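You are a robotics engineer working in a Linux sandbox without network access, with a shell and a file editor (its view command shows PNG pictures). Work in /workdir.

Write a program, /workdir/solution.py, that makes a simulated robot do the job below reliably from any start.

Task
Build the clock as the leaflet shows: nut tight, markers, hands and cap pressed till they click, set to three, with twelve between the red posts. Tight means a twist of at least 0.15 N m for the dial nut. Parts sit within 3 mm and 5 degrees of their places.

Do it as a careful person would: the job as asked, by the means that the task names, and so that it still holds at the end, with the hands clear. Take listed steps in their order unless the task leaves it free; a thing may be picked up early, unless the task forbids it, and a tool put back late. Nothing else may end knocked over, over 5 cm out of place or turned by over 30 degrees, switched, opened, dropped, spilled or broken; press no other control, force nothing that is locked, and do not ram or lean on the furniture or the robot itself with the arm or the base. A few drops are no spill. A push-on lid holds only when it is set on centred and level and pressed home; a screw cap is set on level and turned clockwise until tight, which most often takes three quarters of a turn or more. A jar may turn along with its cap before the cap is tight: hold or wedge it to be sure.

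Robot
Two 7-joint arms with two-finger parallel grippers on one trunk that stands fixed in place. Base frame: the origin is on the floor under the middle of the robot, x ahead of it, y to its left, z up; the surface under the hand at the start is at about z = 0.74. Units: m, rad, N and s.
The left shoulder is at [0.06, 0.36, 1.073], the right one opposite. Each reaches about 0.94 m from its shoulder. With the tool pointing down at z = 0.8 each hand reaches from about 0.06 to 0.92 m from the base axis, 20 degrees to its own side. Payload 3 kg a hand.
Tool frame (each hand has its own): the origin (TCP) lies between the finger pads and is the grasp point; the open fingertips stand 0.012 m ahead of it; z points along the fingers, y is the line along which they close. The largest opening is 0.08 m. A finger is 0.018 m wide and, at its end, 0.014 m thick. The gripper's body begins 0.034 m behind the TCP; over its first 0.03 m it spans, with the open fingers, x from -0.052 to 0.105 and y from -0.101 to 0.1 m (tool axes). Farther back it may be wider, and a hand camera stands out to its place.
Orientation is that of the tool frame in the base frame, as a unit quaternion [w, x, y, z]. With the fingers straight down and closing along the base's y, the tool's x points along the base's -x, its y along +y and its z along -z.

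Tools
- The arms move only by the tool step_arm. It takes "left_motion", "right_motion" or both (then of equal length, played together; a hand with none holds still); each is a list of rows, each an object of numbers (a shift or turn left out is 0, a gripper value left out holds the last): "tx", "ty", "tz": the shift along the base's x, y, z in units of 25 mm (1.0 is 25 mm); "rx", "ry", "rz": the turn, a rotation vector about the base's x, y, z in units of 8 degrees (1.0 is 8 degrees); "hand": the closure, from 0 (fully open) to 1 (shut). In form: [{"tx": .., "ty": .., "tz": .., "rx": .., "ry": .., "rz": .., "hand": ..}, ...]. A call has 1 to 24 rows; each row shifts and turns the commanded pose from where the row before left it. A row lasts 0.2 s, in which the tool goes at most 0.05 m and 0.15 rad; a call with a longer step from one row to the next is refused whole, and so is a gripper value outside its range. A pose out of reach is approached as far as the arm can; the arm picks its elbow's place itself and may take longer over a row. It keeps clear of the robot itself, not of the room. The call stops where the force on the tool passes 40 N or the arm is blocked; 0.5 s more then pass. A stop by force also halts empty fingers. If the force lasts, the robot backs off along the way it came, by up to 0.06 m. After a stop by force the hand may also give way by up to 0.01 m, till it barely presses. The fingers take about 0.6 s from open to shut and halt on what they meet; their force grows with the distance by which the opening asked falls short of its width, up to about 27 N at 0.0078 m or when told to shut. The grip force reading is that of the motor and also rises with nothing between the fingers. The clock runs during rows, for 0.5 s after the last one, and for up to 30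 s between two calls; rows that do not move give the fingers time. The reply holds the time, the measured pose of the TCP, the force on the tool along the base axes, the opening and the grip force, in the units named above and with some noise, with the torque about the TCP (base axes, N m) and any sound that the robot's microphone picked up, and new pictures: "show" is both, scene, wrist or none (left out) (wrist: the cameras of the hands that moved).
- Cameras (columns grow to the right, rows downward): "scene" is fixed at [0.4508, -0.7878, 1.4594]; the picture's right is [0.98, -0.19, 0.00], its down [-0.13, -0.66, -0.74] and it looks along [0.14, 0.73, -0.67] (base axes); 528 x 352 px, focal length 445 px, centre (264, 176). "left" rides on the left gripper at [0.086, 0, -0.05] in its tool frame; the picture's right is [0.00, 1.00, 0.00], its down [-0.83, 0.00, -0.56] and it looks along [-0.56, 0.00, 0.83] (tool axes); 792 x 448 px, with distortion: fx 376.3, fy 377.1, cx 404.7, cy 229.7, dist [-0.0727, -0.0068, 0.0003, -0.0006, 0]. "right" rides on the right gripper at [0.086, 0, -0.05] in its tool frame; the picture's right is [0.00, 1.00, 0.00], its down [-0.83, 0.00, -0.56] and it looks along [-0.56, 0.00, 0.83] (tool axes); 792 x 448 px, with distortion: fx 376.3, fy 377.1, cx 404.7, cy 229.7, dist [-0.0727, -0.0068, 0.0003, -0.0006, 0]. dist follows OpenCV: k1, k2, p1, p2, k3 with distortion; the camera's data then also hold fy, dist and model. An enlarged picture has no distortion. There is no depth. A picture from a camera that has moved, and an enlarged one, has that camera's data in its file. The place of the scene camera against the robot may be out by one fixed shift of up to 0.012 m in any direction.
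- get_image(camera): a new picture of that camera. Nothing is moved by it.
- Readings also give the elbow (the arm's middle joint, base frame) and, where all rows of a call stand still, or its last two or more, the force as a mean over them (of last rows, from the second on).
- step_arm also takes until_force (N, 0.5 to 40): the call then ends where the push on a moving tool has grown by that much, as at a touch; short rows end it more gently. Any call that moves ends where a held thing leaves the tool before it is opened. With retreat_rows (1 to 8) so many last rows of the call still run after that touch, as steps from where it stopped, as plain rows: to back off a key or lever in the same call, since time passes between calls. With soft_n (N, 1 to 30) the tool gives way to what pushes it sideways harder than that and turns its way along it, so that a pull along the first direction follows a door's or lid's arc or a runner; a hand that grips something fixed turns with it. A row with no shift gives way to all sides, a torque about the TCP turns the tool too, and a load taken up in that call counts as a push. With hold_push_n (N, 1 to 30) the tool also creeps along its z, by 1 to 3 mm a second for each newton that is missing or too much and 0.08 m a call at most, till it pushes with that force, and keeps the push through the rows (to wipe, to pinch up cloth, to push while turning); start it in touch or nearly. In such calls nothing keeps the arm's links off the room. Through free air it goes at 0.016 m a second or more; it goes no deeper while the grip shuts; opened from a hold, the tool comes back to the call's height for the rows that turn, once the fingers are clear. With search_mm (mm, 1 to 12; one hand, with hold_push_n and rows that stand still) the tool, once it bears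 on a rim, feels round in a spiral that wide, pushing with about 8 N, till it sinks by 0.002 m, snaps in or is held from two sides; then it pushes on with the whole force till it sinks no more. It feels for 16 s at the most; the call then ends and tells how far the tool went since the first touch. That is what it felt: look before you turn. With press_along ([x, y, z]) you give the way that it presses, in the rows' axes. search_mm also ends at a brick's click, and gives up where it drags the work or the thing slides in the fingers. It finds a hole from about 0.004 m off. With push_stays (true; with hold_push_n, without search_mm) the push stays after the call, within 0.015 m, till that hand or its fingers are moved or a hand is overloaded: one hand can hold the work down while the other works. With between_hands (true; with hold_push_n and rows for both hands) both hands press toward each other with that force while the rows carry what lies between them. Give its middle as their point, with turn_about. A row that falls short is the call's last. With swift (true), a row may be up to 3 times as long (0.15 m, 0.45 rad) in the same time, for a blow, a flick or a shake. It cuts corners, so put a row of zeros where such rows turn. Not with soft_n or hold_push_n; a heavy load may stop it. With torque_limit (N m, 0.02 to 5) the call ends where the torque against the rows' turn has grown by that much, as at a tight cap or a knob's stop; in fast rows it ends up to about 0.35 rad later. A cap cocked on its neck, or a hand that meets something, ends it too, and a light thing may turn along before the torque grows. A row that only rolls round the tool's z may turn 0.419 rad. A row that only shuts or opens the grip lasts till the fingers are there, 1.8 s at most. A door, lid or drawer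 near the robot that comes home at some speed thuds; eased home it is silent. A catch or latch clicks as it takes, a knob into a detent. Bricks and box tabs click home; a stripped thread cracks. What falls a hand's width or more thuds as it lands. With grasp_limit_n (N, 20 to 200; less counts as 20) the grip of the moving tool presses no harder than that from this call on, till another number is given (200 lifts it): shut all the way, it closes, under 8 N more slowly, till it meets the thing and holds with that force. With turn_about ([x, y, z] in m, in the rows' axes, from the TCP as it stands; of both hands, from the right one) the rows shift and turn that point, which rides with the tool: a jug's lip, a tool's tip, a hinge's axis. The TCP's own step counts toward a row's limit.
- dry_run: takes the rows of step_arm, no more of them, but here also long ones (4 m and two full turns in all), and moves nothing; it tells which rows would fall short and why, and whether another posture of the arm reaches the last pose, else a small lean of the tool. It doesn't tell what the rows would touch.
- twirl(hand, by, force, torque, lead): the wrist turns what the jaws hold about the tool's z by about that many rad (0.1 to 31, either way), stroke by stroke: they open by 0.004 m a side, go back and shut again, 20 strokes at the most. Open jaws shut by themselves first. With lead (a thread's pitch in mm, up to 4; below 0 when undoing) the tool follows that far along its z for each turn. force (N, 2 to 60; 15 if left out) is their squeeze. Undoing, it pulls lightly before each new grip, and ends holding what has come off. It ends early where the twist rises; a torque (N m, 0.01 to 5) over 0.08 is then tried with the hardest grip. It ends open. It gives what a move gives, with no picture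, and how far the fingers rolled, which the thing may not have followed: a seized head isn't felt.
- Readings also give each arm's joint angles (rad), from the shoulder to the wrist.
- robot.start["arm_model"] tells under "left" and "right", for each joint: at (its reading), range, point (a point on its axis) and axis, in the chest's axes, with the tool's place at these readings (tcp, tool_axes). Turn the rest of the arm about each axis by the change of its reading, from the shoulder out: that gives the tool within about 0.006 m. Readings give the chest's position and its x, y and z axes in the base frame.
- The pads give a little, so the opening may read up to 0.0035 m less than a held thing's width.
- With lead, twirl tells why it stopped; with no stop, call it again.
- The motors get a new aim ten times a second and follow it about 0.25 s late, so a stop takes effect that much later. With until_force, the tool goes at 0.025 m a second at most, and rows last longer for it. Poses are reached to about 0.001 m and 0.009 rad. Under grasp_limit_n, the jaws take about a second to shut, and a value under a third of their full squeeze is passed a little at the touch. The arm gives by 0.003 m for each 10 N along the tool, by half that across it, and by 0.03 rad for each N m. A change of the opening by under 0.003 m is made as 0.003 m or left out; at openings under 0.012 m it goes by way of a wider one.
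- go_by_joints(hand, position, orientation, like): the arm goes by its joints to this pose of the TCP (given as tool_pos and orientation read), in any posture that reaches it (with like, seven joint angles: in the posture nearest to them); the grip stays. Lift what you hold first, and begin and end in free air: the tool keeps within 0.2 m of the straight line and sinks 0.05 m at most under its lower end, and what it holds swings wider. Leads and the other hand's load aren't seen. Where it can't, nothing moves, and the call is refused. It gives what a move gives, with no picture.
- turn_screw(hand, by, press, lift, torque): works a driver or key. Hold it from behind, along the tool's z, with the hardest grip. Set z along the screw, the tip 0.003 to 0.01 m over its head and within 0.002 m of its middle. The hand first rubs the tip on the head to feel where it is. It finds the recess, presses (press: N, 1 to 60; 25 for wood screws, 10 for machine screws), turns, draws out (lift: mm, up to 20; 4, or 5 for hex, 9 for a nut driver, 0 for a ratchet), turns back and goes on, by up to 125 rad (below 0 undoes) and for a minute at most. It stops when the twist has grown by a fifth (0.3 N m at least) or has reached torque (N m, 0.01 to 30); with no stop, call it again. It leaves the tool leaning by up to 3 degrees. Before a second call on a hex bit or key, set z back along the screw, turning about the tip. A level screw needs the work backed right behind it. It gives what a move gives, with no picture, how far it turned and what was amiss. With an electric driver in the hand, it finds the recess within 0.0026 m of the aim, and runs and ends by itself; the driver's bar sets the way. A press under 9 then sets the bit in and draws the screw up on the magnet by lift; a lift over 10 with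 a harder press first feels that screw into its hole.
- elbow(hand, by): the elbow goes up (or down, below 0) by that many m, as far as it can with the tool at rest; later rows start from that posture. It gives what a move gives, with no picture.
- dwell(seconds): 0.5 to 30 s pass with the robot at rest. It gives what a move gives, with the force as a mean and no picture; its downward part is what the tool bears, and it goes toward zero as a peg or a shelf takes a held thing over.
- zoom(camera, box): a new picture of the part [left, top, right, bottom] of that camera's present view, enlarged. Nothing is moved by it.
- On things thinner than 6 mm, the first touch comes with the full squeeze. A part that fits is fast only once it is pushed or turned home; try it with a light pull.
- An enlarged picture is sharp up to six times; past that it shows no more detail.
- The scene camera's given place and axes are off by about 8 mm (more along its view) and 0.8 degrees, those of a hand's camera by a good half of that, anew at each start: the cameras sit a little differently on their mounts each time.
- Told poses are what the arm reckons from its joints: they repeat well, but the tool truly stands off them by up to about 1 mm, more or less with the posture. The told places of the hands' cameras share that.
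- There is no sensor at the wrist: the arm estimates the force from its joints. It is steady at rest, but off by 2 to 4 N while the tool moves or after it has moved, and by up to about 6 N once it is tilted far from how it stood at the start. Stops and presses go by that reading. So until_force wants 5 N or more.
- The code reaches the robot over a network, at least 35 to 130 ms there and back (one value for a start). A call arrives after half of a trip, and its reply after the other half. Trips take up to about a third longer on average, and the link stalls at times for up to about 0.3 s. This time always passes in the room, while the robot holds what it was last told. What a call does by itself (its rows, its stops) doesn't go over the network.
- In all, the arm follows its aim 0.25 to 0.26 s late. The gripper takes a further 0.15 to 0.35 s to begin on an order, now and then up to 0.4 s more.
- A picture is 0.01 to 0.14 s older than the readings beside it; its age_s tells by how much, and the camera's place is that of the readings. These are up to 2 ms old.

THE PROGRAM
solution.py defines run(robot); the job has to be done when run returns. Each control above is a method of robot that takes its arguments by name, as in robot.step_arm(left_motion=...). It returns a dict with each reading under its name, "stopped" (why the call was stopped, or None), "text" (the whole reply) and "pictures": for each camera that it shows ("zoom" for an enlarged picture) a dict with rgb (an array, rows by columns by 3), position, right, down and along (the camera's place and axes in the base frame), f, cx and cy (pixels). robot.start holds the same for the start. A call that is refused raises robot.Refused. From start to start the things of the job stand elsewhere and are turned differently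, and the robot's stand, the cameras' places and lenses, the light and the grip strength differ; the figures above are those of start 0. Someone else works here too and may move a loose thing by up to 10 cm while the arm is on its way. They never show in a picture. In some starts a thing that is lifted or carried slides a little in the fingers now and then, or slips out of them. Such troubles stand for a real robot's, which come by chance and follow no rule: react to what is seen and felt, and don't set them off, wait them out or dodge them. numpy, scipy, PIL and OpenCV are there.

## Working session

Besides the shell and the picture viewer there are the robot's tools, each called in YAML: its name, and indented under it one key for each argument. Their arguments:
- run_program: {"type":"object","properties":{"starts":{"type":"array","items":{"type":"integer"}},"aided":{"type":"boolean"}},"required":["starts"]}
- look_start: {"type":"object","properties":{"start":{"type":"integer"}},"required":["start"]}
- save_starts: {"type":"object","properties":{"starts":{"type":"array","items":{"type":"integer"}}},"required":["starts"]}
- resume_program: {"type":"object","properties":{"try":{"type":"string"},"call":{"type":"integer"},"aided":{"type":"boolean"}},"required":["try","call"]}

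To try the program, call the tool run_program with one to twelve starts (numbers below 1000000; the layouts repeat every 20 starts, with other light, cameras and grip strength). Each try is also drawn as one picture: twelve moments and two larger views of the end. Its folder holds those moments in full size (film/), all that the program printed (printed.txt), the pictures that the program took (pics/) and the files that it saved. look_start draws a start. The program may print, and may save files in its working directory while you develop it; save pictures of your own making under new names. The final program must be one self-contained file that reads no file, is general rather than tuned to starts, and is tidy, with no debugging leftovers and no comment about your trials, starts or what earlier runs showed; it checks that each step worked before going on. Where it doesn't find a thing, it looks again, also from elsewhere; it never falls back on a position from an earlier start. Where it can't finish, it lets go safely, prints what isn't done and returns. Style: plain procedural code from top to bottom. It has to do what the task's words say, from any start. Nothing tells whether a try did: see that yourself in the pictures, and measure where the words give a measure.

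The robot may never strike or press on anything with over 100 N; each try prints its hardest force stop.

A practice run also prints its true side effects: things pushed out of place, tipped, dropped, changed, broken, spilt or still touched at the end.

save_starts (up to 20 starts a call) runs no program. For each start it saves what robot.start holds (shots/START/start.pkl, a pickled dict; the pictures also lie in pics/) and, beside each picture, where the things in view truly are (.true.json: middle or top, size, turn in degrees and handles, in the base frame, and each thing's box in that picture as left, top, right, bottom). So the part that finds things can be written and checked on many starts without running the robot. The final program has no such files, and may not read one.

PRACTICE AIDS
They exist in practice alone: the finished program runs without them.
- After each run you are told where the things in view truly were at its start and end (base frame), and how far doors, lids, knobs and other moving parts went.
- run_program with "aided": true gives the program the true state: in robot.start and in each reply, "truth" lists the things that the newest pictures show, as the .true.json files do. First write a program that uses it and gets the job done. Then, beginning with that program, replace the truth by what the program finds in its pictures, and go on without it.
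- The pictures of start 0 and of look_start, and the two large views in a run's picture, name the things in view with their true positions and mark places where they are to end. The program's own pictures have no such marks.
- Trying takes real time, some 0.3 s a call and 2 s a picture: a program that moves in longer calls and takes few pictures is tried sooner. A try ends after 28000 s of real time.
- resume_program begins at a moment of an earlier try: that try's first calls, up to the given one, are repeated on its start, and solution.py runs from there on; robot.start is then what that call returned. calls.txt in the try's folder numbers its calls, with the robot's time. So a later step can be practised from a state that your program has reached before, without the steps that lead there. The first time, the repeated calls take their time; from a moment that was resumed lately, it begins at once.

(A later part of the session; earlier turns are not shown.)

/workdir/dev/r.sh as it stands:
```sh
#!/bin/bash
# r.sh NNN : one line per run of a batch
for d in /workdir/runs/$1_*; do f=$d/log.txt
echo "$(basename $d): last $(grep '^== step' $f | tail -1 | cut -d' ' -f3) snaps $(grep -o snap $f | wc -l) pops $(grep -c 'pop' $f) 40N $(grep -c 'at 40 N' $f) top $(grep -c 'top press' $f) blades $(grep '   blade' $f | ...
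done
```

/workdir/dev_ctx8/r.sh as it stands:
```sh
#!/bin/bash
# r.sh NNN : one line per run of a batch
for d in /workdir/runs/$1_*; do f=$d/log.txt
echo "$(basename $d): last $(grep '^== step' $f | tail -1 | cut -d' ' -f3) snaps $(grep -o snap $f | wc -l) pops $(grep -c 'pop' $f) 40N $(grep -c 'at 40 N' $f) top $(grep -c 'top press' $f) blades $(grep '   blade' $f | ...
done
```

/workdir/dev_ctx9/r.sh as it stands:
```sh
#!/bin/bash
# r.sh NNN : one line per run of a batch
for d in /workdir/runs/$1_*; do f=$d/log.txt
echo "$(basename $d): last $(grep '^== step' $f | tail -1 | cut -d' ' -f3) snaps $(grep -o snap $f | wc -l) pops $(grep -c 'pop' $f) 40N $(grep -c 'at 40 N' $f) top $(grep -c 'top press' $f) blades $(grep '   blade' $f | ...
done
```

run_program:
  starts: [121,126,136,137,123,128,129,132,134,120,139,125]

```text
start 121: the program ran to its end; ended at 1427 s after 815 calls; force stops 0; side effects: none; picture: runs/055_start121/film.png
truly, at the start (base frame, m): clock cradle middle [0.484, -0.016, 0.772], turned 10.0 degrees; clock movement middle [0.415, -0.238, 0.779], turned -87.0 degrees; rubber washer middle [0.548, 0.3, 0.758], turned -91.0 degrees; poured panel middle [0.586, -0.303, 0.792], turned -86.0 degrees; brass washer middle [0.547, 0.246, 0.757], turned -91.0 degrees; dial nut middle [0.546, 0.191, 0.753], turned -91.0 degrees; large marker middle [0.393, 0.303, 0.761], turned -91.0 degrees; small marker middle [0.437, 0.302, 0.761], turned -91.0 degrees; small marker middle [0.436, 0.256, 0.761], turned -91.0 degrees; large marker middle [0.392, 0.257, 0.761], turned -91.0 degrees; small marker middle [0.436, 0.21, 0.761], turned -91.0 degrees; small marker middle [0.435, 0.164, 0.761], turned -91.0 degrees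; large marker middle [0.392, 0.211, 0.761], turned -91.0 degrees; small marker middle [0.481, 0.301, 0.761], turned -91.0 degrees; small marker middle [0.48, 0.255, 0.761], turned -91.0 degrees; large marker middle [0.391, 0.165, 0.761], turned -91.0 degrees
truly, at the end (base frame, m): clock cradle middle [0.483, -0.017, 0.772], turned 10.0 degrees; clock movement middle [0.482, -0.008, 0.804], turned 10.0 degrees; rubber washer middle [0.484, -0.018, 0.792], turned -91.0 degrees; poured panel middle [0.484, -0.017, 0.797], turned -80.0 degrees; brass washer middle [0.484, -0.018, 0.801], turned -94.0 degrees; dial nut middle [0.484, -0.018, 0.807], turned -140.0 degrees; large marker middle [0.471, 0.055, 0.802], turned -91.0 degrees; small marker middle [0.509, 0.051, 0.802], turned -91.0 degrees; small marker middle [0.437, 0.039, 0.802], turned -91.0 degrees; large marker middle [0.412, -0.03, 0.802], turned -91.0 degrees; small marker middle [0.415, 0.008, 0.802], turned -91.0 degrees; small marker middle [0.531, -0.073, 0.802], turned -46.0 degrees; large marker middle [0.556, -0.005, 0.802], turned -91.0 degrees; small marker middle [0.54, 0.03, 0.802], turned -91.0 degrees; small marker middle [0.428, -0.064, 0.802], turned -91.0 degrees; large marker middle [0.496, -0.089, 0.802], turned -61.0 degrees

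start 126: the program ran to its end; ended at 1505 s after 833 calls; force stops 1, the hardest at 40 N; side effects: none; picture: runs/055_start126/film.png
truly, at the start (base frame, m): clock cradle middle [0.517, -0.105, 0.772], turned 169.0 degrees; clock movement middle [0.373, -0.294, 0.779], turned -98.0 degrees; rubber washer middle [0.51, 0.214, 0.758], turned -90.0 degrees; poured panel middle [0.523, -0.375, 0.792], turned -98.0 degrees; brass washer middle [0.51, 0.16, 0.757], turned -90.0 degrees; dial nut middle [0.51, 0.105, 0.753], turned -90.0 degrees; large marker middle [0.355, 0.214, 0.761], turned -90.0 degrees; small marker middle [0.399, 0.214, 0.761], turned -90.0 degrees; small marker middle [0.399, 0.168, 0.761], turned -90.0 degrees; large marker middle [0.355, 0.168, 0.761], turned -90.0 degrees; small marker middle [0.399, 0.122, 0.761], turned -90.0 degrees; small marker middle [0.399, 0.076, 0.761], turned -90.0 degrees; large marker middle [0.355, 0.122, 0.761], turned -90.0 degrees; small marker middle [0.443, 0.214, 0.761], turned -90.0 degrees; small marker middle [0.443, 0.168, 0.761], turned -90.0 degrees; large marker middle [0.355, 0.076, 0.761], turned -90.0 degrees
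truly, at the end (base frame, m): clock cradle middle [0.517, -0.106, 0.772], turned 169.0 degrees; clock movement middle [0.515, -0.115, 0.804], turned 169.0 degrees; rubber washer middle [0.518, -0.105, 0.792], turned -74.0 degrees; poured panel middle [0.518, -0.105, 0.797], turned -101.0 degrees; brass washer middle [0.518, -0.105, 0.801], turned -90.0 degrees; dial nut middle [0.517, -0.105, 0.807], turned -142.0 degrees; large marker middle [0.589, -0.119, 0.802], turned -90.0 degrees; small marker middle [0.493, -0.036, 0.802], turned -83.0 degrees; small marker middle [0.462, -0.057, 0.802], turned -90.0 degrees; large marker middle [0.504, -0.177, 0.802], turned -90.0 degrees; small marker middle [0.565, -0.05, 0.802], turned -89.0 degrees; small marker middle [0.542, -0.174, 0.802], turned -90.0 degrees; large marker middle [0.531, -0.033, 0.802], turned -90.0 degrees; small marker middle [0.573, -0.153, 0.802], turned -90.0 degrees; small marker middle [0.47, -0.16, 0.802], turned -90.0 degrees; large marker middle [0.446, -0.091, 0.802], turned -90.0 degrees

start 136: the program ran to its end; ended at 1332 s after 766 calls; force stops 0; side effects: none; picture: runs/055_start136/film.png
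truly, at the start (base frame, m): clock cradle middle [0.523, -0.06, 0.772], turned -171.0 degrees; clock movement middle [0.442, -0.298, 0.779], turned -100.0 degrees; rubber washer middle [0.56, 0.264, 0.758], turned -90.0 degrees; poured panel middle [0.59, -0.385, 0.792], turned -100.0 degrees; brass washer middle [0.56, 0.21, 0.757], turned -90.0 degrees; dial nut middle [0.56, 0.155, 0.753], turned -90.0 degrees; large marker middle [0.405, 0.264, 0.761], turned -90.0 degrees; small marker middle [0.449, 0.264, 0.761], turned -90.0 degrees; small marker middle [0.449, 0.218, 0.761], turned -90.0 degrees; large marker middle [0.405, 0.218, 0.761], turned -90.0 degrees; small marker middle [0.449, 0.172, 0.761], turned -90.0 degrees; small marker middle [0.449, 0.126, 0.761], turned -90.0 degrees; large marker middle [0.405, 0.172, 0.761], turned -90.0 degrees; small marker middle [0.493, 0.264, 0.761], turned -90.0 degrees; small marker middle [0.493, 0.218, 0.761], turned -90.0 degrees; large marker middle [0.405, 0.126, 0.761], turned -90.0 degrees
truly, at the end (base frame, m): clock cradle middle [0.52, -0.061, 0.772], turned -172.0 degrees; clock movement middle [0.521, -0.071, 0.804], turned -172.0 degrees; rubber washer middle [0.52, -0.061, 0.792], turned -93.0 degrees; poured panel middle [0.519, -0.061, 0.797], turned -82.0 degrees; brass washer middle [0.52, -0.061, 0.801], turned -92.0 degrees; dial nut middle [0.52, -0.061, 0.807], turned -95.0 degrees; large marker middle [0.53, -0.133, 0.802], turned -91.0 degrees; small marker middle [0.546, 0.007, 0.802], turned -90.0 degrees; small marker middle [0.474, -0.004, 0.802], turned -90.0 degrees; large marker middle [0.592, -0.05, 0.802], turned -90.0 degrees; small marker middle [0.462, -0.106, 0.802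], turned -90.0 degrees; small marker middle [0.452, -0.034, 0.802], turned -45.0 degrees; large marker middle [0.509, 0.011, 0.802], turned -91.0 degrees; small marker middle [0.587, -0.088, 0.802], turned -88.0 degrees; small marker middle [0.492, -0.129, 0.802], turned -90.0 degrees; large marker middle [0.447, -0.071, 0.802], turned -77.0 degrees

start 137: the program did not end by itself; ended at 109 s after 93 calls; force stops 0; side effects: none; picture: runs/055_start137/film.png
truly, at the start (base frame, m): clock cradle middle [0.627, 0.01, 0.772], turned -89.0 degrees; clock movement middle [0.462, -0.238, 0.779], turned -77.0 degrees; rubber washer middle [0.61, 0.314, 0.758], turned -90.0 degrees; poured panel middle [0.632, -0.259, 0.792], turned -77.0 degrees; brass washer middle [0.61, 0.26, 0.757], turned -90.0 degrees; dial nut middle [0.61, 0.205, 0.753], turned -90.0 degrees; large marker middle [0.455, 0.314, 0.761], turned -90.0 degrees; small marker middle [0.499, 0.314, 0.761], turned -90.0 degrees; small marker middle [0.499, 0.268, 0.761], turned -90.0 degrees; large marker middle [0.455, 0.268, 0.761], turned -90.0 degrees; small marker middle [0.499, 0.222, 0.761], turned -90.0 degrees; small marker middle [0.499, 0.176, 0.761], turned -90.0 degrees; large marker middle [0.455, 0.222, 0.761], turned -90.0 degrees; small marker middle [0.543, 0.314, 0.761], turned -90.0 degrees; small marker middle [0.543, 0.268, 0.761], turned -90.0 degrees; large marker middle [0.455, 0.176, 0.761], turned -90.0 degrees
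truly, at the end (base frame, m): clock cradle middle [0.627, 0.01, 0.772], turned -89.0 degrees; clock movement middle [0.462, -0.238, 0.779], turned -77.0 degrees; rubber washer middle [0.61, 0.314, 0.758], turned -90.0 degrees; poured panel middle [0.632, -0.259, 0.792], turned -77.0 degrees; brass washer middle [0.61, 0.26, 0.757], turned -90.0 degrees; dial nut middle [0.61, 0.205, 0.753], turned -90.0 degrees; large marker middle [0.455, 0.314, 0.761], turned -90.0 degrees; small marker middle [0.499, 0.314, 0.761], turned -90.0 degrees; small marker middle [0.499, 0.268, 0.761], turned -90.0 degrees; large marker middle [0.455, 0.268, 0.761], turned -90.0 degrees; small marker middle [0.499, 0.222, 0.761], turned -90.0 degrees; small marker middle [0.499, 0.176, 0.761], turned -90.0 degrees; large marker middle [0.455, 0.222, 0.761], turned -90.0 degrees; small marker middle [0.543, 0.314, 0.761], turned -90.0 degrees; small marker middle [0.543, 0.268, 0.761], turned -90.0 degrees; large marker middle [0.455, 0.176, 0.761], turned -90.0 degrees

start 123: the program did not end by itself; ended at 132 s after 98 calls; force stops 0; side effects: none; picture: runs/055_start123/film.png
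truly, at the start (base frame, m): clock cradle middle [0.636, -0.062, 0.772], turned 4.0 degrees; clock movement middle [0.566, -0.305, 0.779], turned 93.0 degrees; rubber washer middle [0.713, 0.261, 0.758], turned -89.0 degrees; poured panel middle [0.739, -0.35, 0.792], turned -95.0 degrees; brass washer middle [0.714, 0.207, 0.757], turned -89.0 degrees; dial nut middle [0.714, 0.152, 0.753], turned -89.0 degrees; large marker middle [0.558, 0.259, 0.761], turned -89.0 degrees; small marker middle [0.602, 0.259, 0.761], turned -89.0 degrees; small marker middle [0.603, 0.213, 0.761], turned -89.0 degrees; large marker middle [0.559, 0.213, 0.761], turned -89.0 degrees; small marker middle [0.603, 0.167, 0.761], turned -89.0 degrees; small marker middle [0.604, 0.121, 0.761], turned -89.0 degrees; large marker middle [0.559, 0.167, 0.761], turned -89.0 degrees; small marker middle [0.646, 0.26, 0.761], turned -89.0 degrees; small marker middle [0.647, 0.214, 0.761], turned -89.0 degrees; large marker middle [0.56, 0.121, 0.761], turned -89.0 degrees
truly, at the end (base frame, m): clock cradle middle [0.636, -0.062, 0.772], turned 4.0 degrees; clock movement middle [0.636, -0.052, 0.804], turned 4.0 degrees; rubber washer middle [0.713, 0.261, 0.758], turned -89.0 degrees; poured panel middle [0.739, -0.35, 0.792], turned -95.0 degrees; brass washer middle [0.714, 0.207, 0.757], turned -89.0 degrees; dial nut middle [0.714, 0.152, 0.753], turned -89.0 degrees; large marker middle [0.558, 0.259, 0.761], turned -89.0 degrees; small marker middle [0.602, 0.259, 0.761], turned -89.0 degrees; small marker middle [0.603, 0.213, 0.761], turned -89.0 degrees; large marker middle [0.559, 0.213, 0.761], turned -89.0 degrees; small marker middle [0.603, 0.167, 0.761], turned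 -89.0 degrees; small marker middle [0.604, 0.121, 0.761], turned -89.0 degrees; large marker middle [0.559, 0.167, 0.761], turned -89.0 degrees; small marker middle [0.646, 0.26, 0.761], turned -89.0 degrees; small marker middle [0.647, 0.214, 0.761], turned -89.0 degrees; large marker middle [0.56, 0.121, 0.761], turned -89.0 degrees

start 128: the program ran to its end; ended at 2460 s after 1568 calls; force stops 3, the hardest at 40 N; side effects: none; picture: runs/055_start128/film.png
truly, at the start (base frame, m): clock cradle middle [0.593, -0.129, 0.772], turned -72.0 degrees; clock movement middle [0.516, -0.388, 0.779], turned 1.0 degrees; rubber washer middle [0.66, 0.214, 0.758], turned -90.0 degrees; poured panel middle [0.695, -0.4, 0.792], turned -83.0 degrees; brass washer middle [0.66, 0.16, 0.757], turned -90.0 degrees; dial nut middle [0.648, 0.094, 0.753], turned 11.0 degrees; large marker middle [0.505, 0.214, 0.761], turned -90.0 degrees; small marker middle [0.549, 0.214, 0.761], turned -90.0 degrees; small marker middle [0.549, 0.168, 0.761], turned -90.0 degrees; large marker middle [0.505, 0.168, 0.761], turned -90.0 degrees; small marker middle [0.549, 0.122, 0.761], turned -90.0 degrees; small marker middle [0.549, 0.076, 0.761], turned -90.0 degrees; large marker middle [0.505, 0.122, 0.761], turned -90.0 degrees; small marker middle [0.593, 0.214, 0.761], turned -90.0 degrees; small marker middle [0.593, 0.168, 0.761], turned -90.0 degrees; large marker middle [0.505, 0.076, 0.761], turned -90.0 degrees
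truly, at the end (base frame, m): clock cradle middle [0.589, -0.13, 0.772], turned -73.0 degrees; clock movement middle [0.599, -0.127, 0.804], turned -74.0 degrees; rubber washer middle [0.59, -0.13, 0.792], turned -92.0 degrees; poured panel middle [0.59, -0.129, 0.797], turned -73.0 degrees; brass washer middle [0.59, -0.13, 0.801], turned -116.0 degrees; dial nut middle [0.589, -0.13, 0.807], turned 17.0 degrees; large marker middle [0.611, -0.199, 0.802], turned -90.0 degrees; small marker middle [0.54, -0.183, 0.802], turned -90.0 degrees; small marker middle [0.606, -0.058, 0.802], turned -91.0 degrees; large marker middle [0.569, -0.06, 0.802], turned -91.0 degrees; small marker middle [0.519, -0.113, 0.802], turned -91.0 degrees; small marker middle [0.573, -0.201, 0.802], turned -76.0 degrees; large marker middle [0.52, -0.151, 0.802], turned -91.0 degrees; small marker middle [0.643, -0.179, 0.802], turned -91.0 degrees; small marker middle [0.799, -0.02, 0.746], turned -96.0 degrees; large marker middle [0.66, -0.108, 0.802], turned -84.0 degrees
movement: the cradle is not where it was
small marker 5: the small marker slipped out of the fingers
small marker 8: the small marker was not found
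small marker 8: the small marker was not found
small marker 8: a move was stopped: stopped in row 2 (left hand): the force on the tool passed its limit at 40
small marker 8: a move was stopped: stopped in row 2 (left hand): the force on the tool passed its limit at 40
small marker 8: a move was stopped: stopped in row 2 (left hand): the force on the tool passed its limit at 40
small marker 8: the small marker was not found
GAVE UP small marker 8

start 129: the program ran to its end; ended at 2143 s after 939 calls; force stops 0; side effects: none; picture: runs/055_start129/film.png
truly, at the start (base frame, m): clock cradle middle [0.652, -0.119, 0.772], turned 98.0 degrees; clock movement middle [0.535, -0.345, 0.779], turned -95.0 degrees; rubber washer middle [0.671, 0.208, 0.758], turned -93.0 degrees; poured panel middle [0.688, -0.42, 0.792], turned -95.0 degrees; brass washer middle [0.668, 0.154, 0.757], turned -93.0 degrees; dial nut middle [0.666, 0.099, 0.753], turned -93.0 degrees; large marker middle [0.516, 0.215, 0.761], turned -93.0 degrees; small marker middle [0.56, 0.213, 0.761], turned -93.0 degrees; small marker middle [0.558, 0.167, 0.761], turned -93.0 degrees; large marker middle [0.514, 0.169, 0.761], turned -93.0 degrees; small marker middle [0.555, 0.121, 0.761], turned -93.0 degrees; small marker middle [0.553, 0.075, 0.761], turned -93.0 degrees; large marker middle [0.512, 0.123, 0.761], turned -93.0 degrees; small marker middle [0.604, 0.211, 0.761], turned -93.0 degrees; small marker middle [0.602, 0.165, 0.761], turned -93.0 degrees; large marker middle [0.509, 0.077, 0.761], turned -93.0 degrees
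truly, at the end (base frame, m): clock cradle middle [0.648, -0.118, 0.772], turned 97.0 degrees; rubber washer middle [0.648, -0.118, 0.792], turned -96.0 degrees; poured panel middle [0.648, -0.117, 0.797], turned -83.0 degrees; brass washer middle [0.648, -0.117, 0.801], turned -96.0 degrees; dial nut middle [0.648, -0.118, 0.807], turned -106.0 degrees; large marker middle [0.639, -0.045, 0.802], turned -93.0 degrees; small marker middle [0.619, -0.184, 0.802], turned -95.0 degrees; small marker middle [0.706, -0.073, 0.802], turned -96.0 degrees; large marker middle [0.575, -0.126, 0.802], turned -96.0 degrees; small marker middle [0.604, -0.059, 0.802], turned -94.0 degrees; small marker middle [0.581, -0.088, 0.802], turned -63.0 degrees; large marker middle [0.657, -0.19, 0.802], turned -92.0 degrees; small marker middle [0.692, -0.176, 0.802], turned -93.0 degrees; small marker middle [0.715, -0.146, 0.802], turned -94.0 degrees; large marker middle [0.72, -0.109, 0.802], turned -93.0 degrees; small marker middle [0.589, -0.161, 0.802], turned -95.0 degrees
dial nut: the dial nut does not come tight

start 132: the program ran to its end; ended at 1424 s after 815 calls; force stops 0; side effects: none; picture: runs/055_start132/film.png
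truly, at the start (base frame, m): clock cradle middle [0.592, -0.118, 0.772], turned -174.0 degrees; clock movement middle [0.438, -0.507, 0.77], turned -91.0 degrees; rubber washer middle [0.616, 0.2, 0.758], turned -94.0 degrees; poured panel middle [0.63, -0.365, 0.792], turned -90.0 degrees; brass washer middle [0.612, 0.146, 0.757], turned -94.0 degrees; dial nut middle [0.608, 0.091, 0.753], turned -94.0 degrees; large marker middle [0.461, 0.211, 0.761], turned -94.0 degrees; small marker middle [0.505, 0.208, 0.761], turned -94.0 degrees; small marker middle [0.502, 0.162, 0.761], turned -94.0 degrees; large marker middle [0.458, 0.165, 0.761], turned -94.0 degrees; small marker middle [0.498, 0.116, 0.761], turned -94.0 degrees; small marker middle [0.495, 0.07, 0.761], turned -94.0 degrees; large marker middle [0.454, 0.119, 0.761], turned -94.0 degrees; small marker middle [0.549, 0.205, 0.761], turned -94.0 degrees; small marker middle [0.546, 0.159, 0.761], turned -94.0 degrees; large marker middle [0.451, 0.073, 0.761], turned -94.0 degrees
truly, at the end (base frame, m): clock cradle middle [0.592, -0.119, 0.772], turned -174.0 degrees; rubber washer middle [0.592, -0.118, 0.792], turned -98.0 degrees; poured panel middle [0.591, -0.118, 0.797], turned -84.0 degrees; brass washer middle [0.591, -0.118, 0.801], turned -94.0 degrees; dial nut middle [0.591, -0.118, 0.807], turned -88.0 degrees; large marker middle [0.599, -0.191, 0.802], turned -95.0 degrees; small marker middle [0.532, -0.161, 0.802], turned -94.0 degrees; small marker middle [0.548, -0.059, 0.802], turned -94.0 degrees; large marker middle [0.664, -0.11, 0.802], turned -94.0 degrees; small marker middle [0.525, -0.088, 0.802], turned -95.0 degrees; small marker middle [0.65, -0.075,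 0.802], turned -64.0 degrees; large marker middle [0.584, -0.046, 0.802], turned -95.0 degrees; small marker middle [0.634, -0.177, 0.802], turned -94.0 degrees; small marker middle [0.562, -0.185, 0.802], turned -94.0 degrees; large marker middle [0.519, -0.126, 0.802], turned -95.0 degrees; small marker middle [0.621, -0.051, 0.802], turned -95.0 degrees

start 134: the program ran to its end; ended at 711 s after 533 calls; force stops 0; side effects: none; picture: runs/055_start134/film.png
truly, at the start (base frame, m): clock cradle middle [0.593, -0.047, 0.772], turned -89.0 degrees; clock movement middle [0.373, -0.304, 0.78], turned -90.0 degrees; rubber washer middle [0.56, 0.264, 0.758], turned -90.0 degrees; poured panel middle [0.584, -0.327, 0.792], turned -89.0 degrees; brass washer middle [0.56, 0.21, 0.757], turned -90.0 degrees; dial nut middle [0.546, 0.164, 0.753], turned 83.0 degrees; large marker middle [0.405, 0.264, 0.761], turned -90.0 degrees; small marker middle [0.449, 0.264, 0.761], turned -90.0 degrees; small marker middle [0.449, 0.218, 0.761], turned -90.0 degrees; large marker middle [0.405, 0.218, 0.761], turned -90.0 degrees; small marker middle [0.449, 0.172, 0.761], turned -90.0 degrees; small marker middle [0.449, 0.126, 0.761], turned -90.0 degrees; large marker middle [0.405, 0.172, 0.761], turned -90.0 degrees; small marker middle [0.493, 0.264, 0.761], turned -90.0 degrees; small marker middle [0.493, 0.218, 0.761], turned -90.0 degrees; large marker middle [0.405, 0.126, 0.761], turned -90.0 degrees
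truly, at the end (base frame, m): clock cradle middle [0.593, -0.047, 0.772], turned -89.0 degrees; clock movement middle [0.603, -0.046, 0.804], turned -89.0 degrees; rubber washer middle [0.593, -0.046, 0.792], turned -90.0 degrees; poured panel middle [0.593, -0.047, 0.797], turned -89.0 degrees; brass washer middle [0.56, 0.21, 0.757], turned -90.0 degrees; dial nut middle [0.546, 0.164, 0.753], turned 83.0 degrees; large marker middle [0.405, 0.264, 0.761], turned -90.0 degrees; small marker middle [0.449, 0.264, 0.761], turned -90.0 degrees; small marker middle [0.449, 0.218, 0.761], turned -90.0 degrees; large marker middle [0.405, 0.218, 0.761], turned -90.0 degrees; small marker middle [0.449, 0.172, 0.761], turned -90.0 degrees; small marker middle [0.449, 0.126, 0.761], turned -90.0 degrees; large marker middle [0.405, 0.172, 0.761], turned -90.0 degrees; small marker middle [0.493, 0.264, 0.761], turned -90.0 degrees; small marker middle [0.493, 0.218, 0.761], turned -90.0 degrees; large marker middle [0.405, 0.126, 0.761], turned -90.0 degrees
panel: the panel is not between the hands
panel: the cradle was not found
panel: the cradle was not found
panel: the cradle was not found
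panel: the cradle was not found
panel: the cradle was not found
GAVE UP panel

start 120: the program ran to its end; ended at 451 s after 375 calls; force stops 0; side effects: none; picture: runs/055_start120/film.png
truly, at the start (base frame, m): clock cradle middle [0.66, -0.115, 0.772], turned -81.0 degrees; clock movement middle [0.485, -0.291, 0.779], turned 26.0 degrees; rubber washer middle [0.664, 0.209, 0.758], turned -87.0 degrees; poured panel middle [0.685, -0.371, 0.792], turned -92.0 degrees; brass washer middle [0.667, 0.155, 0.757], turned -87.0 degrees; dial nut middle [0.67, 0.1, 0.753], turned -87.0 degrees; large marker middle [0.51, 0.201, 0.761], turned -87.0 degrees; small marker middle [0.554, 0.203, 0.761], turned -87.0 degrees; small marker middle [0.556, 0.157, 0.761], turned -87.0 degrees; large marker middle [0.512, 0.155, 0.761], turned -87.0 degrees; small marker middle [0.558, 0.111, 0.761], turned -87.0 degrees; small marker middle [0.561, 0.065, 0.761], turned -87.0 degrees; large marker middle [0.514, 0.109, 0.761], turned -87.0 degrees; small marker middle [0.597, 0.205, 0.761], turned -87.0 degrees; small marker middle [0.6, 0.159, 0.761], turned -87.0 degrees; large marker middle [0.517, 0.063, 0.761], turned -87.0 degrees
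truly, at the end (base frame, m): clock cradle middle [0.66, -0.115, 0.772], turned -81.0 degrees; clock movement middle [0.485, -0.291, 0.779], turned 26.0 degrees; rubber washer middle [0.664, 0.209, 0.758], turned -87.0 degrees; poured panel middle [0.685, -0.371, 0.792], turned -92.0 degrees; brass washer middle [0.667, 0.155, 0.757], turned -87.0 degrees; dial nut middle [0.67, 0.1, 0.753], turned -87.0 degrees; large marker middle [0.51, 0.201, 0.761], turned -87.0 degrees; small marker middle [0.554, 0.203, 0.761], turned -87.0 degrees; small marker middle [0.556, 0.157, 0.761], turned -87.0 degrees; large marker middle [0.512, 0.155, 0.761], turned -87.0 degrees; small marker middle [0.558, 0.111, 0.761], turned -87.0 degrees; small marker middle [0.561, 0.065, 0.761], turned -87.0 degrees; large marker middle [0.514, 0.109, 0.761], turned -87.0 degrees; small marker middle [0.597, 0.205, 0.761], turned -87.0 degrees; small marker middle [0.6, 0.159, 0.761], turned -87.0 degrees; large marker middle [0.517, 0.063, 0.761], turned -87.0 degrees
movement: the cradle was not found
movement: the cradle was not found
movement: the cradle was not found
movement: the cradle was not found
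movement: the cradle was not found
movement: the cradle was not found
GAVE UP movement

start 139: the program ran to its end; ended at 1489 s after 832 calls; force stops 1, the hardest at 40 N; side effects: none; picture: runs/055_start139/film.png
truly, at the start (base frame, m): clock cradle middle [0.49, -0.11, 0.772], turned -90.0 degrees; clock movement middle [0.345, -0.303, 0.779], turned -4.0 degrees; rubber washer middle [0.533, 0.217, 0.758], turned -91.0 degrees; poured panel middle [0.534, -0.396, 0.792], turned -96.0 degrees; brass washer middle [0.532, 0.163, 0.757], turned -91.0 degrees; dial nut middle [0.532, 0.108, 0.753], turned -91.0 degrees; large marker middle [0.378, 0.219, 0.761], turned -91.0 degrees; small marker middle [0.422, 0.218, 0.761], turned -91.0 degrees; small marker middle [0.422, 0.172, 0.761], turned -91.0 degrees; large marker middle [0.378, 0.173, 0.761], turned -91.0 degrees; small marker middle [0.421, 0.126, 0.761], turned -91.0 degrees; small marker middle [0.42, 0.08, 0.761], turned -91.0 degrees; large marker middle [0.377, 0.127, 0.761], turned -91.0 degrees; small marker middle [0.466, 0.218, 0.761], turned -91.0 degrees; small marker middle [0.466, 0.172, 0.761], turned -91.0 degrees; large marker middle [0.376, 0.081, 0.761], turned -91.0 degrees
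truly, at the end (base frame, m): clock cradle middle [0.489, -0.11, 0.772], turned -90.0 degrees; rubber washer middle [0.49, -0.11, 0.792], turned -94.0 degrees; poured panel middle [0.489, -0.109, 0.797], turned -90.0 degrees; brass washer middle [0.489, -0.11, 0.801], turned -92.0 degrees; dial nut middle [0.489, -0.11, 0.807], turned -113.0 degrees; large marker middle [0.489, -0.036, 0.802], turned -91.0 degrees; small marker middle [0.426, -0.073, 0.802], turned -90.0 degrees; small marker middle [0.452, -0.046, 0.802], turned -91.0 degrees; large marker middle [0.562, -0.109, 0.802], turned -92.0 degrees; small marker middle [0.525, -0.046, 0.802], turned -91.0 degrees; small marker middle [0.552, -0.073, 0.802], turned -45.0 degrees; large marker middle [0.489, -0.182, 0.802], turned -95.0 degrees; small marker middle [0.526, -0.173, 0.802], turned -91.0 degrees; small marker middle [0.552, -0.146, 0.802], turned -91.0 degrees; large marker middle [0.416, -0.11, 0.802], turned -77.0 degrees; small marker middle [0.426, -0.146, 0.802], turned -91.0 degrees

start 125: the program ran to its end; ended at 517 s after 317 calls; force stops 0; side effects: none; picture: runs/055_start125/film.png
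truly, at the start (base frame, m): clock cradle middle [0.682, -0.064, 0.772], turned 100.0 degrees; clock movement middle [0.457, -0.304, 0.777], turned 18.0 degrees; rubber washer middle [0.651, 0.261, 0.758], turned -89.0 degrees; poured panel middle [0.682, -0.353, 0.792], turned -87.0 degrees; brass washer middle [0.652, 0.207, 0.757], turned -89.0 degrees; dial nut middle [0.654, 0.152, 0.753], turned -89.0 degrees; large marker middle [0.496, 0.257, 0.761], turned -89.0 degrees; small marker middle [0.54, 0.258, 0.761], turned -89.0 degrees; small marker middle [0.541, 0.212, 0.761], turned -89.0 degrees; large marker middle [0.497, 0.211, 0.761], turned -89.0 degrees; small marker middle [0.542, 0.166, 0.761], turned -89.0 degrees; small marker middle [0.543, 0.12, 0.761], turned -89.0 degrees; large marker middle [0.498, 0.165, 0.761], turned -89.0 degrees; small marker middle [0.584, 0.259, 0.761], turned -89.0 degrees; small marker middle [0.585, 0.213, 0.761], turned -89.0 degrees; large marker middle [0.499, 0.119, 0.761], turned -89.0 degrees
truly, at the end (base frame, m): clock cradle middle [0.682, -0.064, 0.772], turned 100.0 degrees; clock movement middle [0.642, -0.074, 0.809], turned 102.0 degrees; rubber washer middle [0.651, 0.261, 0.758], turned -89.0 degrees; poured panel middle [0.682, -0.353, 0.792], turned -87.0 degrees; brass washer middle [0.652, 0.207, 0.757], turned -89.0 degrees; dial nut middle [0.654, 0.152, 0.753], turned -89.0 degrees; large marker middle [0.496, 0.257, 0.761], turned -89.0 degrees; small marker middle [0.54, 0.258, 0.761], turned -89.0 degrees; small marker middle [0.541, 0.212, 0.761], turned -89.0 degrees; large marker middle [0.497, 0.211, 0.761], turned -89.0 degrees; small marker middle [0.542, 0.166, 0.761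], turned -89.0 degrees; small marker middle [0.543, 0.12, 0.761], turned -89.0 degrees; large marker middle [0.498, 0.165, 0.761], turned -89.0 degrees; small marker middle [0.584, 0.259, 0.761], turned -89.0 degrees; small marker middle [0.585, 0.213, 0.761], turned -89.0 degrees; large marker middle [0.499, 0.119, 0.761], turned -89.0 degrees
movement: the movement could not be gripped
movement: the movement could not be gripped
movement: the movement could not be gripped
movement: the cradle is not where it was
movement: the cradle was not found
movement: the cradle was not found
GAVE UP movement
```

```bash
cd /workdir; dev/r.sh 055; for s in 137 123; do echo "--- $s"; ls runs/055_start$s | grep -v '^v0' | tr '\n' ' '; echo; tail -20 runs/055_start$s/printed.txt; tail -5 runs/055_start$s/log.txt | cut -c1-250; tail -3 runs/055_start$s/calls.txt | cut -c1-250; done; free -g; nproc; dmesg 2>/dev/null | tail -5
```

```text
055_start120: last 3 snaps 0 pops 0 40N 0 top 0 blades  minfinal  twist 
055_start121: last 23 snaps 16 pops 1 40N 0 top 4 blades -0.3 -0.9 -0.4 -0.0  minfinal 0.84 twist -1.1/True 
055_start123: last 2 snaps 0 pops 0 40N 0 top 0 blades  minfinal  twist 
055_start125: last 3 snaps 0 pops 0 40N 0 top 0 blades  minfinal  twist 
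055_start126: last 23 snaps 17 pops 2 40N 1 top 6 blades 2.8 0.1 -0.4 -0.1 -0.5  minfinal 0.77 twist -1.7/True 
055_start128: last 19 snaps 11 pops 0 40N 6 top 0 blades  minfinal  twist -2.6/True 
055_start129: last 23 snaps 15 pops 0 40N 0 top 3 blades 1.1 0.4 -0.1 0.4  minfinal 0.83 twist -2.3/True -1.3/True 
055_start132: last 23 snaps 15 pops 0 40N 0 top 3 blades 0.3 0.0 0.6 -0.5  minfinal 0.8 twist -2.5/True 
055_start134: last 5 snaps 0 pops 0 40N 0 top 0 blades  minfinal  twist 
055_start136: last 23 snaps 15 pops 0 40N 0 top 2 blades 0.1 0.8 0.4 0.1  minfinal 0.85 twist -3.1/True 
055_start137: last 2 snaps 0 pops 0 40N 0 top 0 blades  minfinal  twist 
055_start139: last 23 snaps 16 pops 1 40N 1 top 5 blades -0.2 -0.1 -0.4 0.2  minfinal 0.71 twist -3.2/True 
--- 137
calls.txt ck0.pkl ck1.pkl ck2.pkl film film.png log.txt pics printed.txt solution.py 
  #81 t96 step_arm 1  r [ 360.2 -440.2 1050.4] F[-1.  0. -1.] w79.9 
  #82 t97 go_by_joints 0 [-0.25 -0.76 -0.01  2.81 -0.01  1.09 -0.26] r [ 360.1 -440.  1050. ] F[-0.  0. -1.] w79.9 
  #83 t98 step_arm 1  r [ 360.1 -440.  1050.2] F[-0.  0. -1.] w79.9 
  #84 t101 step_arm 7  l [ 529.9  170.1 1019.7] F[-0.  2. -1.] w79.9 
  #90 t106 step_arm 3  l [ 419.2  170.4 1019.5] F[ 1.  0. -0.] w79.9 
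91 107.9 s dwell
92 108.5 s zoom
93 109.4 s zoom
--- 123
calls.txt ck0.pkl ck1.pkl ck2.pkl film film.png log.txt pics printed.txt solution.py 
  #91 t124 step_arm 1{'hand': 0.79125}  r [637.  -61.9 811.8] F[ 1. -1.  1.] w16.7 
  #92 t125 step_arm 2  r [636.  -61.5 841.7] F[2. 0. 0.] w16.7 
  #93 t125 step_arm 1  r [636.3 -61.9 880.2] F[ 2. -0. -1.] w16.7 
  #94 t126 step_arm 2  r [624.3 -46.3 910.6] F[ 1. -1. -2.] w16.7 
  #97 t129 step_arm 2  r [622.1 -74.1 910.7] F[ 2.  1. -0.] w16.7 
96 127.7 s zoom
97 128.7 s step_arm
98 131.7 s go_by_joints
               total        used        free      shared  buff/cache   available
Mem:               3           0           2           0           1           3
Swap:              0           0           0
2
```

```bash
cd /workdir; grep -n "cradle\|Trouble\|== step" runs/055_start120/log.txt | head -30 | cut -c1-200; echo; grep -n "^   \|Trouble\|== step" runs/055_start125/log.txt | head -60 | cut -c1-200; echo; grep -n "^   \|Trouble\|== step" runs/055_start134/log.txt | sed -n 8,70p | cut -c1-200
```

```text
1:== step 0 right camera's calibration call 1 real 1 elbow y 0.35
13:== step 1 left camera's calibration call 27 real 24 elbow y 0.36
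26:== step 2 movement call 54 real 56 elbow y 0.36
38:Trouble with the movement: the cradle was not found
49:Trouble with the movement: the cradle was not found
60:Trouble with the movement: the cradle was not found
77:Trouble with the movement: the cradle was not found
91:Trouble with the movement: the cradle was not found
105:Trouble with the movement: the cradle was not found
107:== step 3 end call 375

1:== step 0 right camera's calibration call 1 real 0 elbow y 0.35
13:== step 1 left camera's calibration call 27 real 27 elbow y 0.36
27:== step 2 movement call 55 real 53 elbow y 0.36
31:   cradle [682.02 -63.25 740.35] -170.9 0.69
35:   movement [ 467.19 -313.79  752.13] [-14.65 -10.   106.66] 0.74
40:Trouble with the movement: the movement could not be gripped
46:   cradle [681.43 -65.59 740.51] -170.9 0.77
52:   movement [ 467.14 -313.97  752.78] [-15.13  -9.4  106.33] 0.69
57:Trouble with the movement: the movement could not be gripped
63:   cradle [681.64 -66.03 740.49] -170.9 0.75
69:   movement [ 467.21 -313.17  750.86] [-13.38 -11.09 106.84] 0.72
74:Trouble with the movement: the movement could not be gripped
80:   cradle [681.51 -66.01 740.48] -170.9 0.75
86:   movement [ 467.66 -312.13  749.29] [-12.97 -11.57 107.09] 0.78
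95:   held movement [ 1.9  -0.04  3.39] [-0.5   0.15  0.13] 0.78
99:   cradle again [-0.37 -0.87  0.  ] 0.5
100:Trouble with the movement: the cradle is not where it was
103:   cradle [680.41 -61.98 740.29] -169.9 0.4
106:   cradle [680.71 -64.8  740.25] -170.0 0.37
109:   cradle [676.51 -62.14 740.25] -167.4 0.38
116:   cradle [676.57 -61.96 740.24] -167.4 0.36
123:   cradle [676.38 -61.9  740.23] -167.4 0.35
124:Trouble with the movement: the cradle was not found
126:   cradle [680.7  -64.68 740.27] -170.0 0.37
129:   cradle [672.58 -66.52 740.17] -170.0 0.26
132:   cradle [676.53 -61.79 740.24] -167.4 0.4
139:   cradle [682.08 -63.11 740.26] -171.0 0.43
149:   cradle [682.05 -63.04 740.23] -170.9 0.43
150:Trouble with the movement: the cradle was not found
158:== step 3 end call 317

55:   movement [ 373.43 -304.09  748.55] [  0.31 -18.2    0.86] 0.77
63:   held movement [-0.04 -0.81  3.23] [-0.87 -1.33 -2.24] 0.8
66:   cradle again [ 0.87 -0.58  0.  ] 0.88
67:   held movement [ 0.49  1.1  -1.61] [-0.01 -0.14  0.11] 0.8
70:   movement down [ 0.47  0.21 -0.41]
78:   movement [594.03 -47.72 773.97] [ 0.24 -0.19  1.28] 0.89
79:== step 3 rubber washer call 140 real 403 elbow y 0.36
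86:   part rubber washer [559.97 264.14 762.04] 0.81 True
88:   part rubber washer [559.36 263.98 761.93] 0.83 True
92:   grip [-0.25  0.01  7.3 ] 0 False
97:   held -0.21 [-0.37  0.12  7.29] 0.0 0.49
98:   SLID? [ 0.26  0.35 -0.71] 0 0.49
99:   SLID? [ 0.13  0.38 -0.54] 1 0.71
101:   held 0.05 [-0.04  0.38  6.75] 0.0 0.76
102:   shaft [ 0.5   0.36 -0.08] 0.86 0.72
106:   down [ 0.38 -0.15  1.89]
110:   shaft [ 0.39 -0.26 -0.06] 0.79 0.73
111:   sits [-0.17  0.12 -0.95] 0.65 0.66
112:== step 4 panel call 171 real 452 elbow y 0.36
117:   shaft [-0.26 -0.11 -0.25] 0.85 0.74
121:   panel [ 584.72 -327.58  795.58] [0.08 0.09 1.94] 0.99
122:   spare [(np.float64(0.109), 38), (np.float64(0.274), 110)]
131:   carried [ 584.06 -328.78  797.91] [-0.67 -1.2   2.32] [ 0.12 -0.33  0.9 ] 0.82
145:   squeeze [18.1  16.09]
146:   carried [ 585.35 -328.29  798.85] [ 0.63 -0.71  3.27] [-0.54 -0.42  0.87] 0.61
148:   carried [ 585.32 -327.41  854.07] [-0.02  0.88 -1.5 ] [-1.11 -0.51  0.88] 0.61
150:   carried [ 588.23 -216.45  855.56] [-0.57  0.29 -0.01] [0.51 0.03 1.68] 0.61
151:   stayed [0. 0. 0.] 0.47 [ 0. -1.  0.] 0.6
153:   carried [593.96 -47.19 855.92] [-0.09 -0.37  0.35] [0.29 0.11 1.89] 0.61
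155:   carried [594.05 -46.78 843.3 ] [-0.    0.04 -0.27] [0.04 0.23 1.76] 0.61
157:   carried [594.3  -46.75 821.23] [0.25 0.06 1.86] [-0.19 -0.09  1.86] 0.61
159:   carried [595.99 -45.71 815.56] [1.94 1.11 1.19] [-1.07  0.16  3.7 ] 0.28
162:Trouble with the panel: the panel is not between the hands
169:   cradle [593.78 -46.21 740.33] 0.6 0.45
182:Trouble with the panel: the cradle was not found
185:   cradle [593.96 -46.35 740.33] 0.7 0.44
195:Trouble with the panel: the cradle was not found
201:   cradle [593.99 -46.5  740.29] 0.7 0.43
214:Trouble with the panel: the cradle was not found
217:   cradle [593.91 -46.2  740.32] 0.7 0.43
227:Trouble with the panel: the cradle was not found
233:   cradle [594.77 -48.05 740.52] 0.3 0.45
246:Trouble with the panel: the cradle was not found
248:== step 5 end call 533
```

```bash
cd /workdir; cat dev/m2.py; ls runs/055_start120/*.jpg | head -30 | xargs -n1 basename | tr '\n' ' '; ls runs/055_start120/pics | head; sed -n 26,40p runs/055_start120/log.txt | cut -c1-160; python3 dev/m2.py 2 900 055_start120:1-10,56-75
```

```text
import sys,cv2,numpy as np,glob
# m2.py cols width RUN:n ...   (n may be 'last' or a-b)
cols=int(sys.argv[1]); w=int(sys.argv[2]); fs=[]
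for a in sys.argv[3:]:
    run,ns=a.split(':'); allf=sorted(glob.glob(f'/workdir/runs/{run}/v*.jpg'))
    for n in ns.split(','):
        if n=='last': fs.append((run,allf[-1])); continue
        lo,hi=(n.split('-')+[n])[:2]
        fs+=[(run,f) for f in allf if int(lo)<=int(f[-8:-4])<=int(hi)]
h=int(w*.5657); ims=[cv2.putText(cv2.resize(cv2.imread(f),(w,h),interpolation=cv2.INTER_AREA),r[-7:],(w-110,18),0,.6,(0,255,0),2) for r,f in fs]
while len(ims)%cols: ims.append(0*ims[0])
cv2.imwrite('/workdir/tmp/a.png',np.vstack([np.hstack(ims[i:i+cols]) for i in range(0,len(ims),cols)]))
v0008.jpg v0012.jpg v0016.jpg v0019.jpg v0023.jpg v0027.jpg v0035.jpg v0039.jpg v0043.jpg v0046.jpg v0050.jpg v0054.jpg v0062.jpg v0068.jpg v0074.jpg v0080.jpg v0087.jpg v0093.jpg v0099.jpg v0105.jpg v0113.jpg v0119.jpg v0125.jpg v0131.jpg v0138.jpg v0144.jpg v0150.jpg v0156.jpg v0164.jpg v0170.jpg 000_left.json
000_left.png
000_right.json
000_right.png
000_scene.json
000_scene.png
005_zoom.json
005_zoom.png
006_zoom.json
006_zoom.png
== step 2 movement call 54 real 56 elbow y 0.36
  #55 t74 go_by_joints 0 [ 0.52  0.23 -0.08  2.32 -0.19  0.41  0.17] l [566.7 121.  903.4] F[1. 1. 2.] w80.0 
  #56 t76 step_arm 10  l [ 500.4  349.9 1199.2] F[ 0.  0. -1.] w80.0 
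  #57 t78 step_arm 6  r [ 509.2 -299.8 1080.8] F[-1. -2.  1.] w80.0 
  #63 t81 step_arm 3  r [ 419.8 -330.3 1019.8] F[ 0.  4. -0.] w80.0 
  #69 t84 step_arm 5  r [ 600.4 -350.7 1019.8] F[-2.  1. -1.] w80.0 
  #75 t88 step_arm 7  r [ 479.  -100.1 1040.4] F[-1.  1. -0.] w80.0 
  #81 t95 step_arm 10  r [ 359.2 -440.6 1050.6] F[-1.  2. -2.] w80.0 
  #82 t98 step_arm 7  l [ 529.8  170.4 1019.7] F[1. 1. 2.] w80.0 
  #88 t104 step_arm 3  l [ 421.  169. 1020.] F[-0.  3. -1.] w80.0 
  #94 t141 step_arm 5  l [ 600.4  199.8 1020.3] F[-1.  1.  1.] w80.0 
  #100 t148 step_arm 7  l [ 480.   -39.2 1039.6] F[-1. -0. -0.] w80.0 
Trouble with the movement: the cradle was not found
  #107 t157 step_arm 11  l [ 499.7  348.5 1199.6] F[-1.  0.  0.] w80.0 
  #108 t159 step_arm 6  r [ 509.5 -299.7 1080.4] F[-1.  1. -1.] w80.0 
```

View /workdir/tmp/a.png

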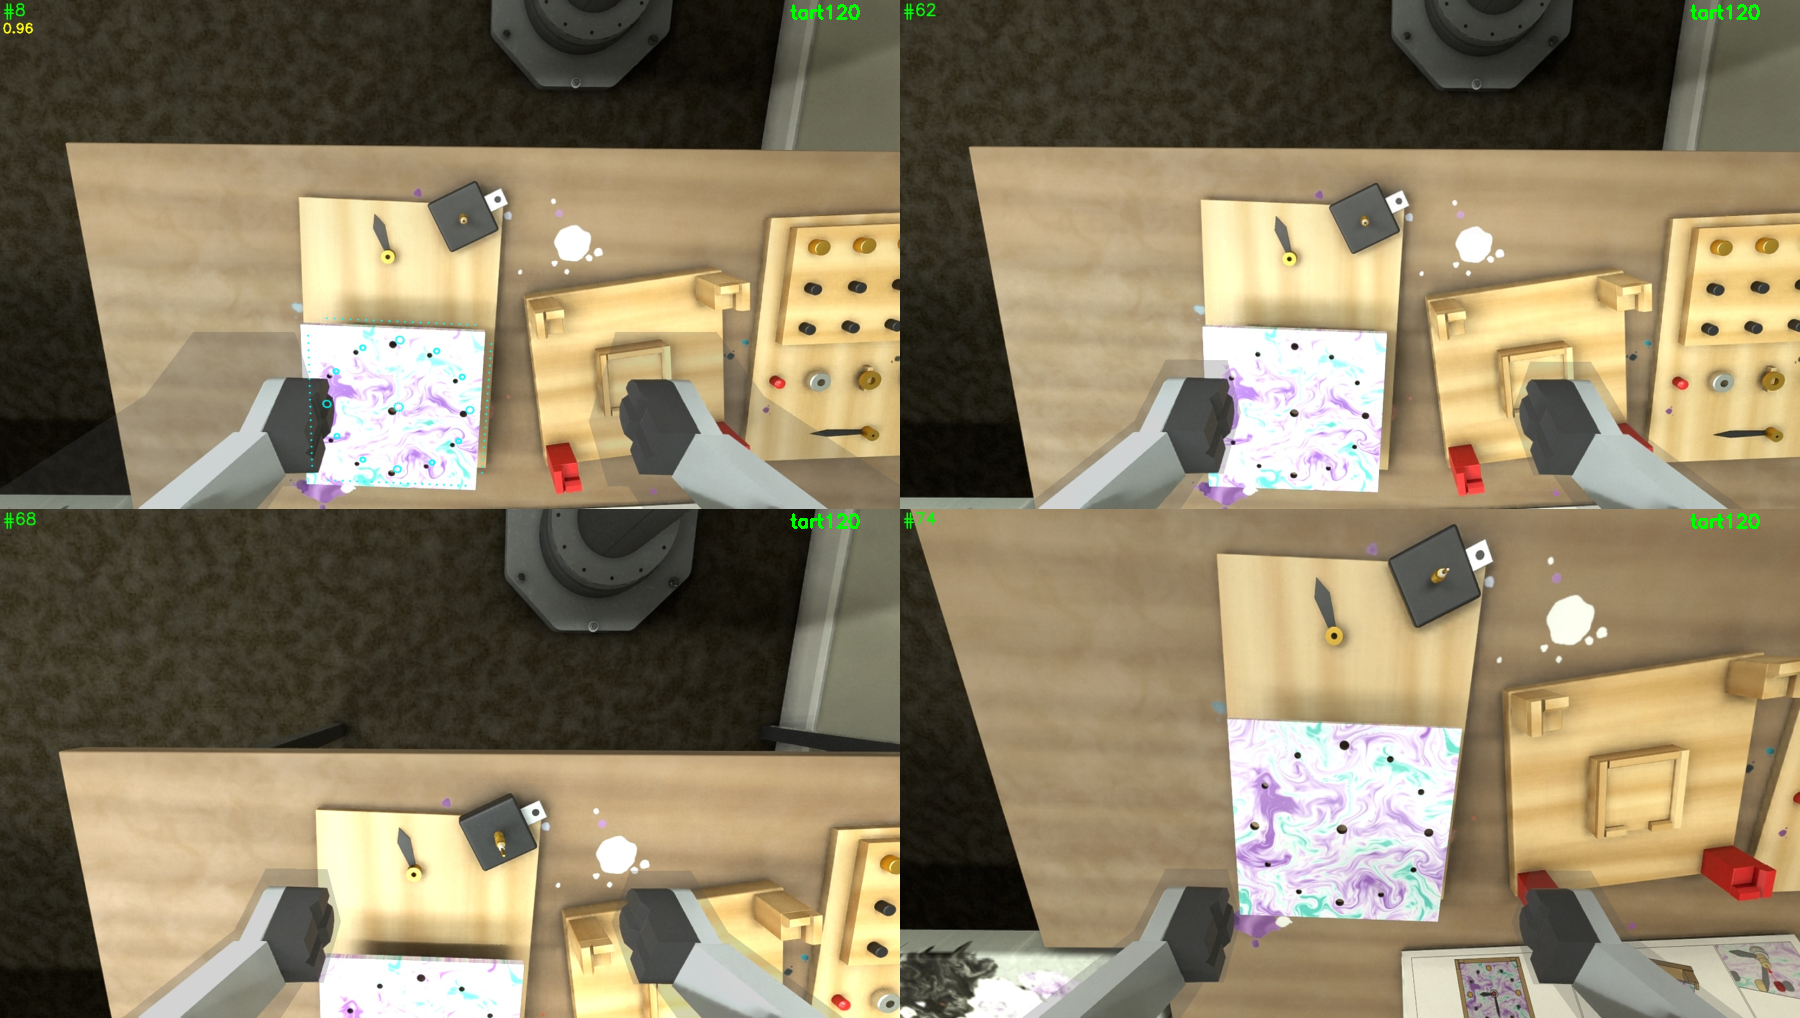

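```bash
cd /workdir; python3 dev/m2.py 3 640 055_start120:35,80-105 055_start125:55-64,200-260 ; sed -n 27,31p runs/055_start125/log.txt | cut -c1-150;  sed -n 95,105p runs/055_start125/log.txt | cut -c1-150
```

```text
== step 2 movement call 55 real 53 elbow y 0.36
  #56 t72 go_by_joints 0 [ 0.53  0.14 -0.19  2.45 -0.14  0.36  0.13] l [552.5 185.2 904.2] F[ 0. -0.  1.] w79.9 
  #57 t75 step_arm 9  l [ 499.1  350.2 1199.8] F[ 3. -1. -1.] w79.9 EY0.40 [ 0.34 -0.4  -0.27  2.14 -0.1   1.39  0.12] 
  #58 t78 step_arm 13  r [661.5 -66.1 960.3] F[-0. -1. -0.] w79.9 
   cradle [682.02 -63.25 740.35] -170.9 0.69
   held movement [ 1.9  -0.04  3.39] [-0.5   0.15  0.13] 0.78
  #164 t298 step_arm 9  r [683.2 -65.2 880.3] F[-0. -0. -0.] w6.6 
  #165 t301 go_by_joints 0 [ 0.44  0.65  0.    1.63 -0.01  0.86  0.5 ] r [683.7 -66.2 880.5] F[-1.  1. -1.] w6.6 
  #166 t302 step_arm 1  r [683.8 -65.8 852.2] F[-0.  0. -1.] w6.6 
   cradle again [-0.37 -0.87  0.  ] 0.5
Trouble with the movement: the cradle is not where it was
  #170 t307 step_arm 1  r [683.5 -66.  880.4] F[-1.  1. -1.] w6.6 
  #171 t309 step_arm 3  r [661.1 -70.5 958.6] F[-1.  1. -2.] w6.6 
   cradle [680.41 -61.98 740.29] -169.9 0.4
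  #174 t313 step_arm 8  r [ 509.2 -300.3 1079.6] F[-0.  2. -3.] w6.6 
  #180 t321 step_arm 8  r [661.1 -67.4 963.1] F[-0.  1. -1.] w6.6 
```

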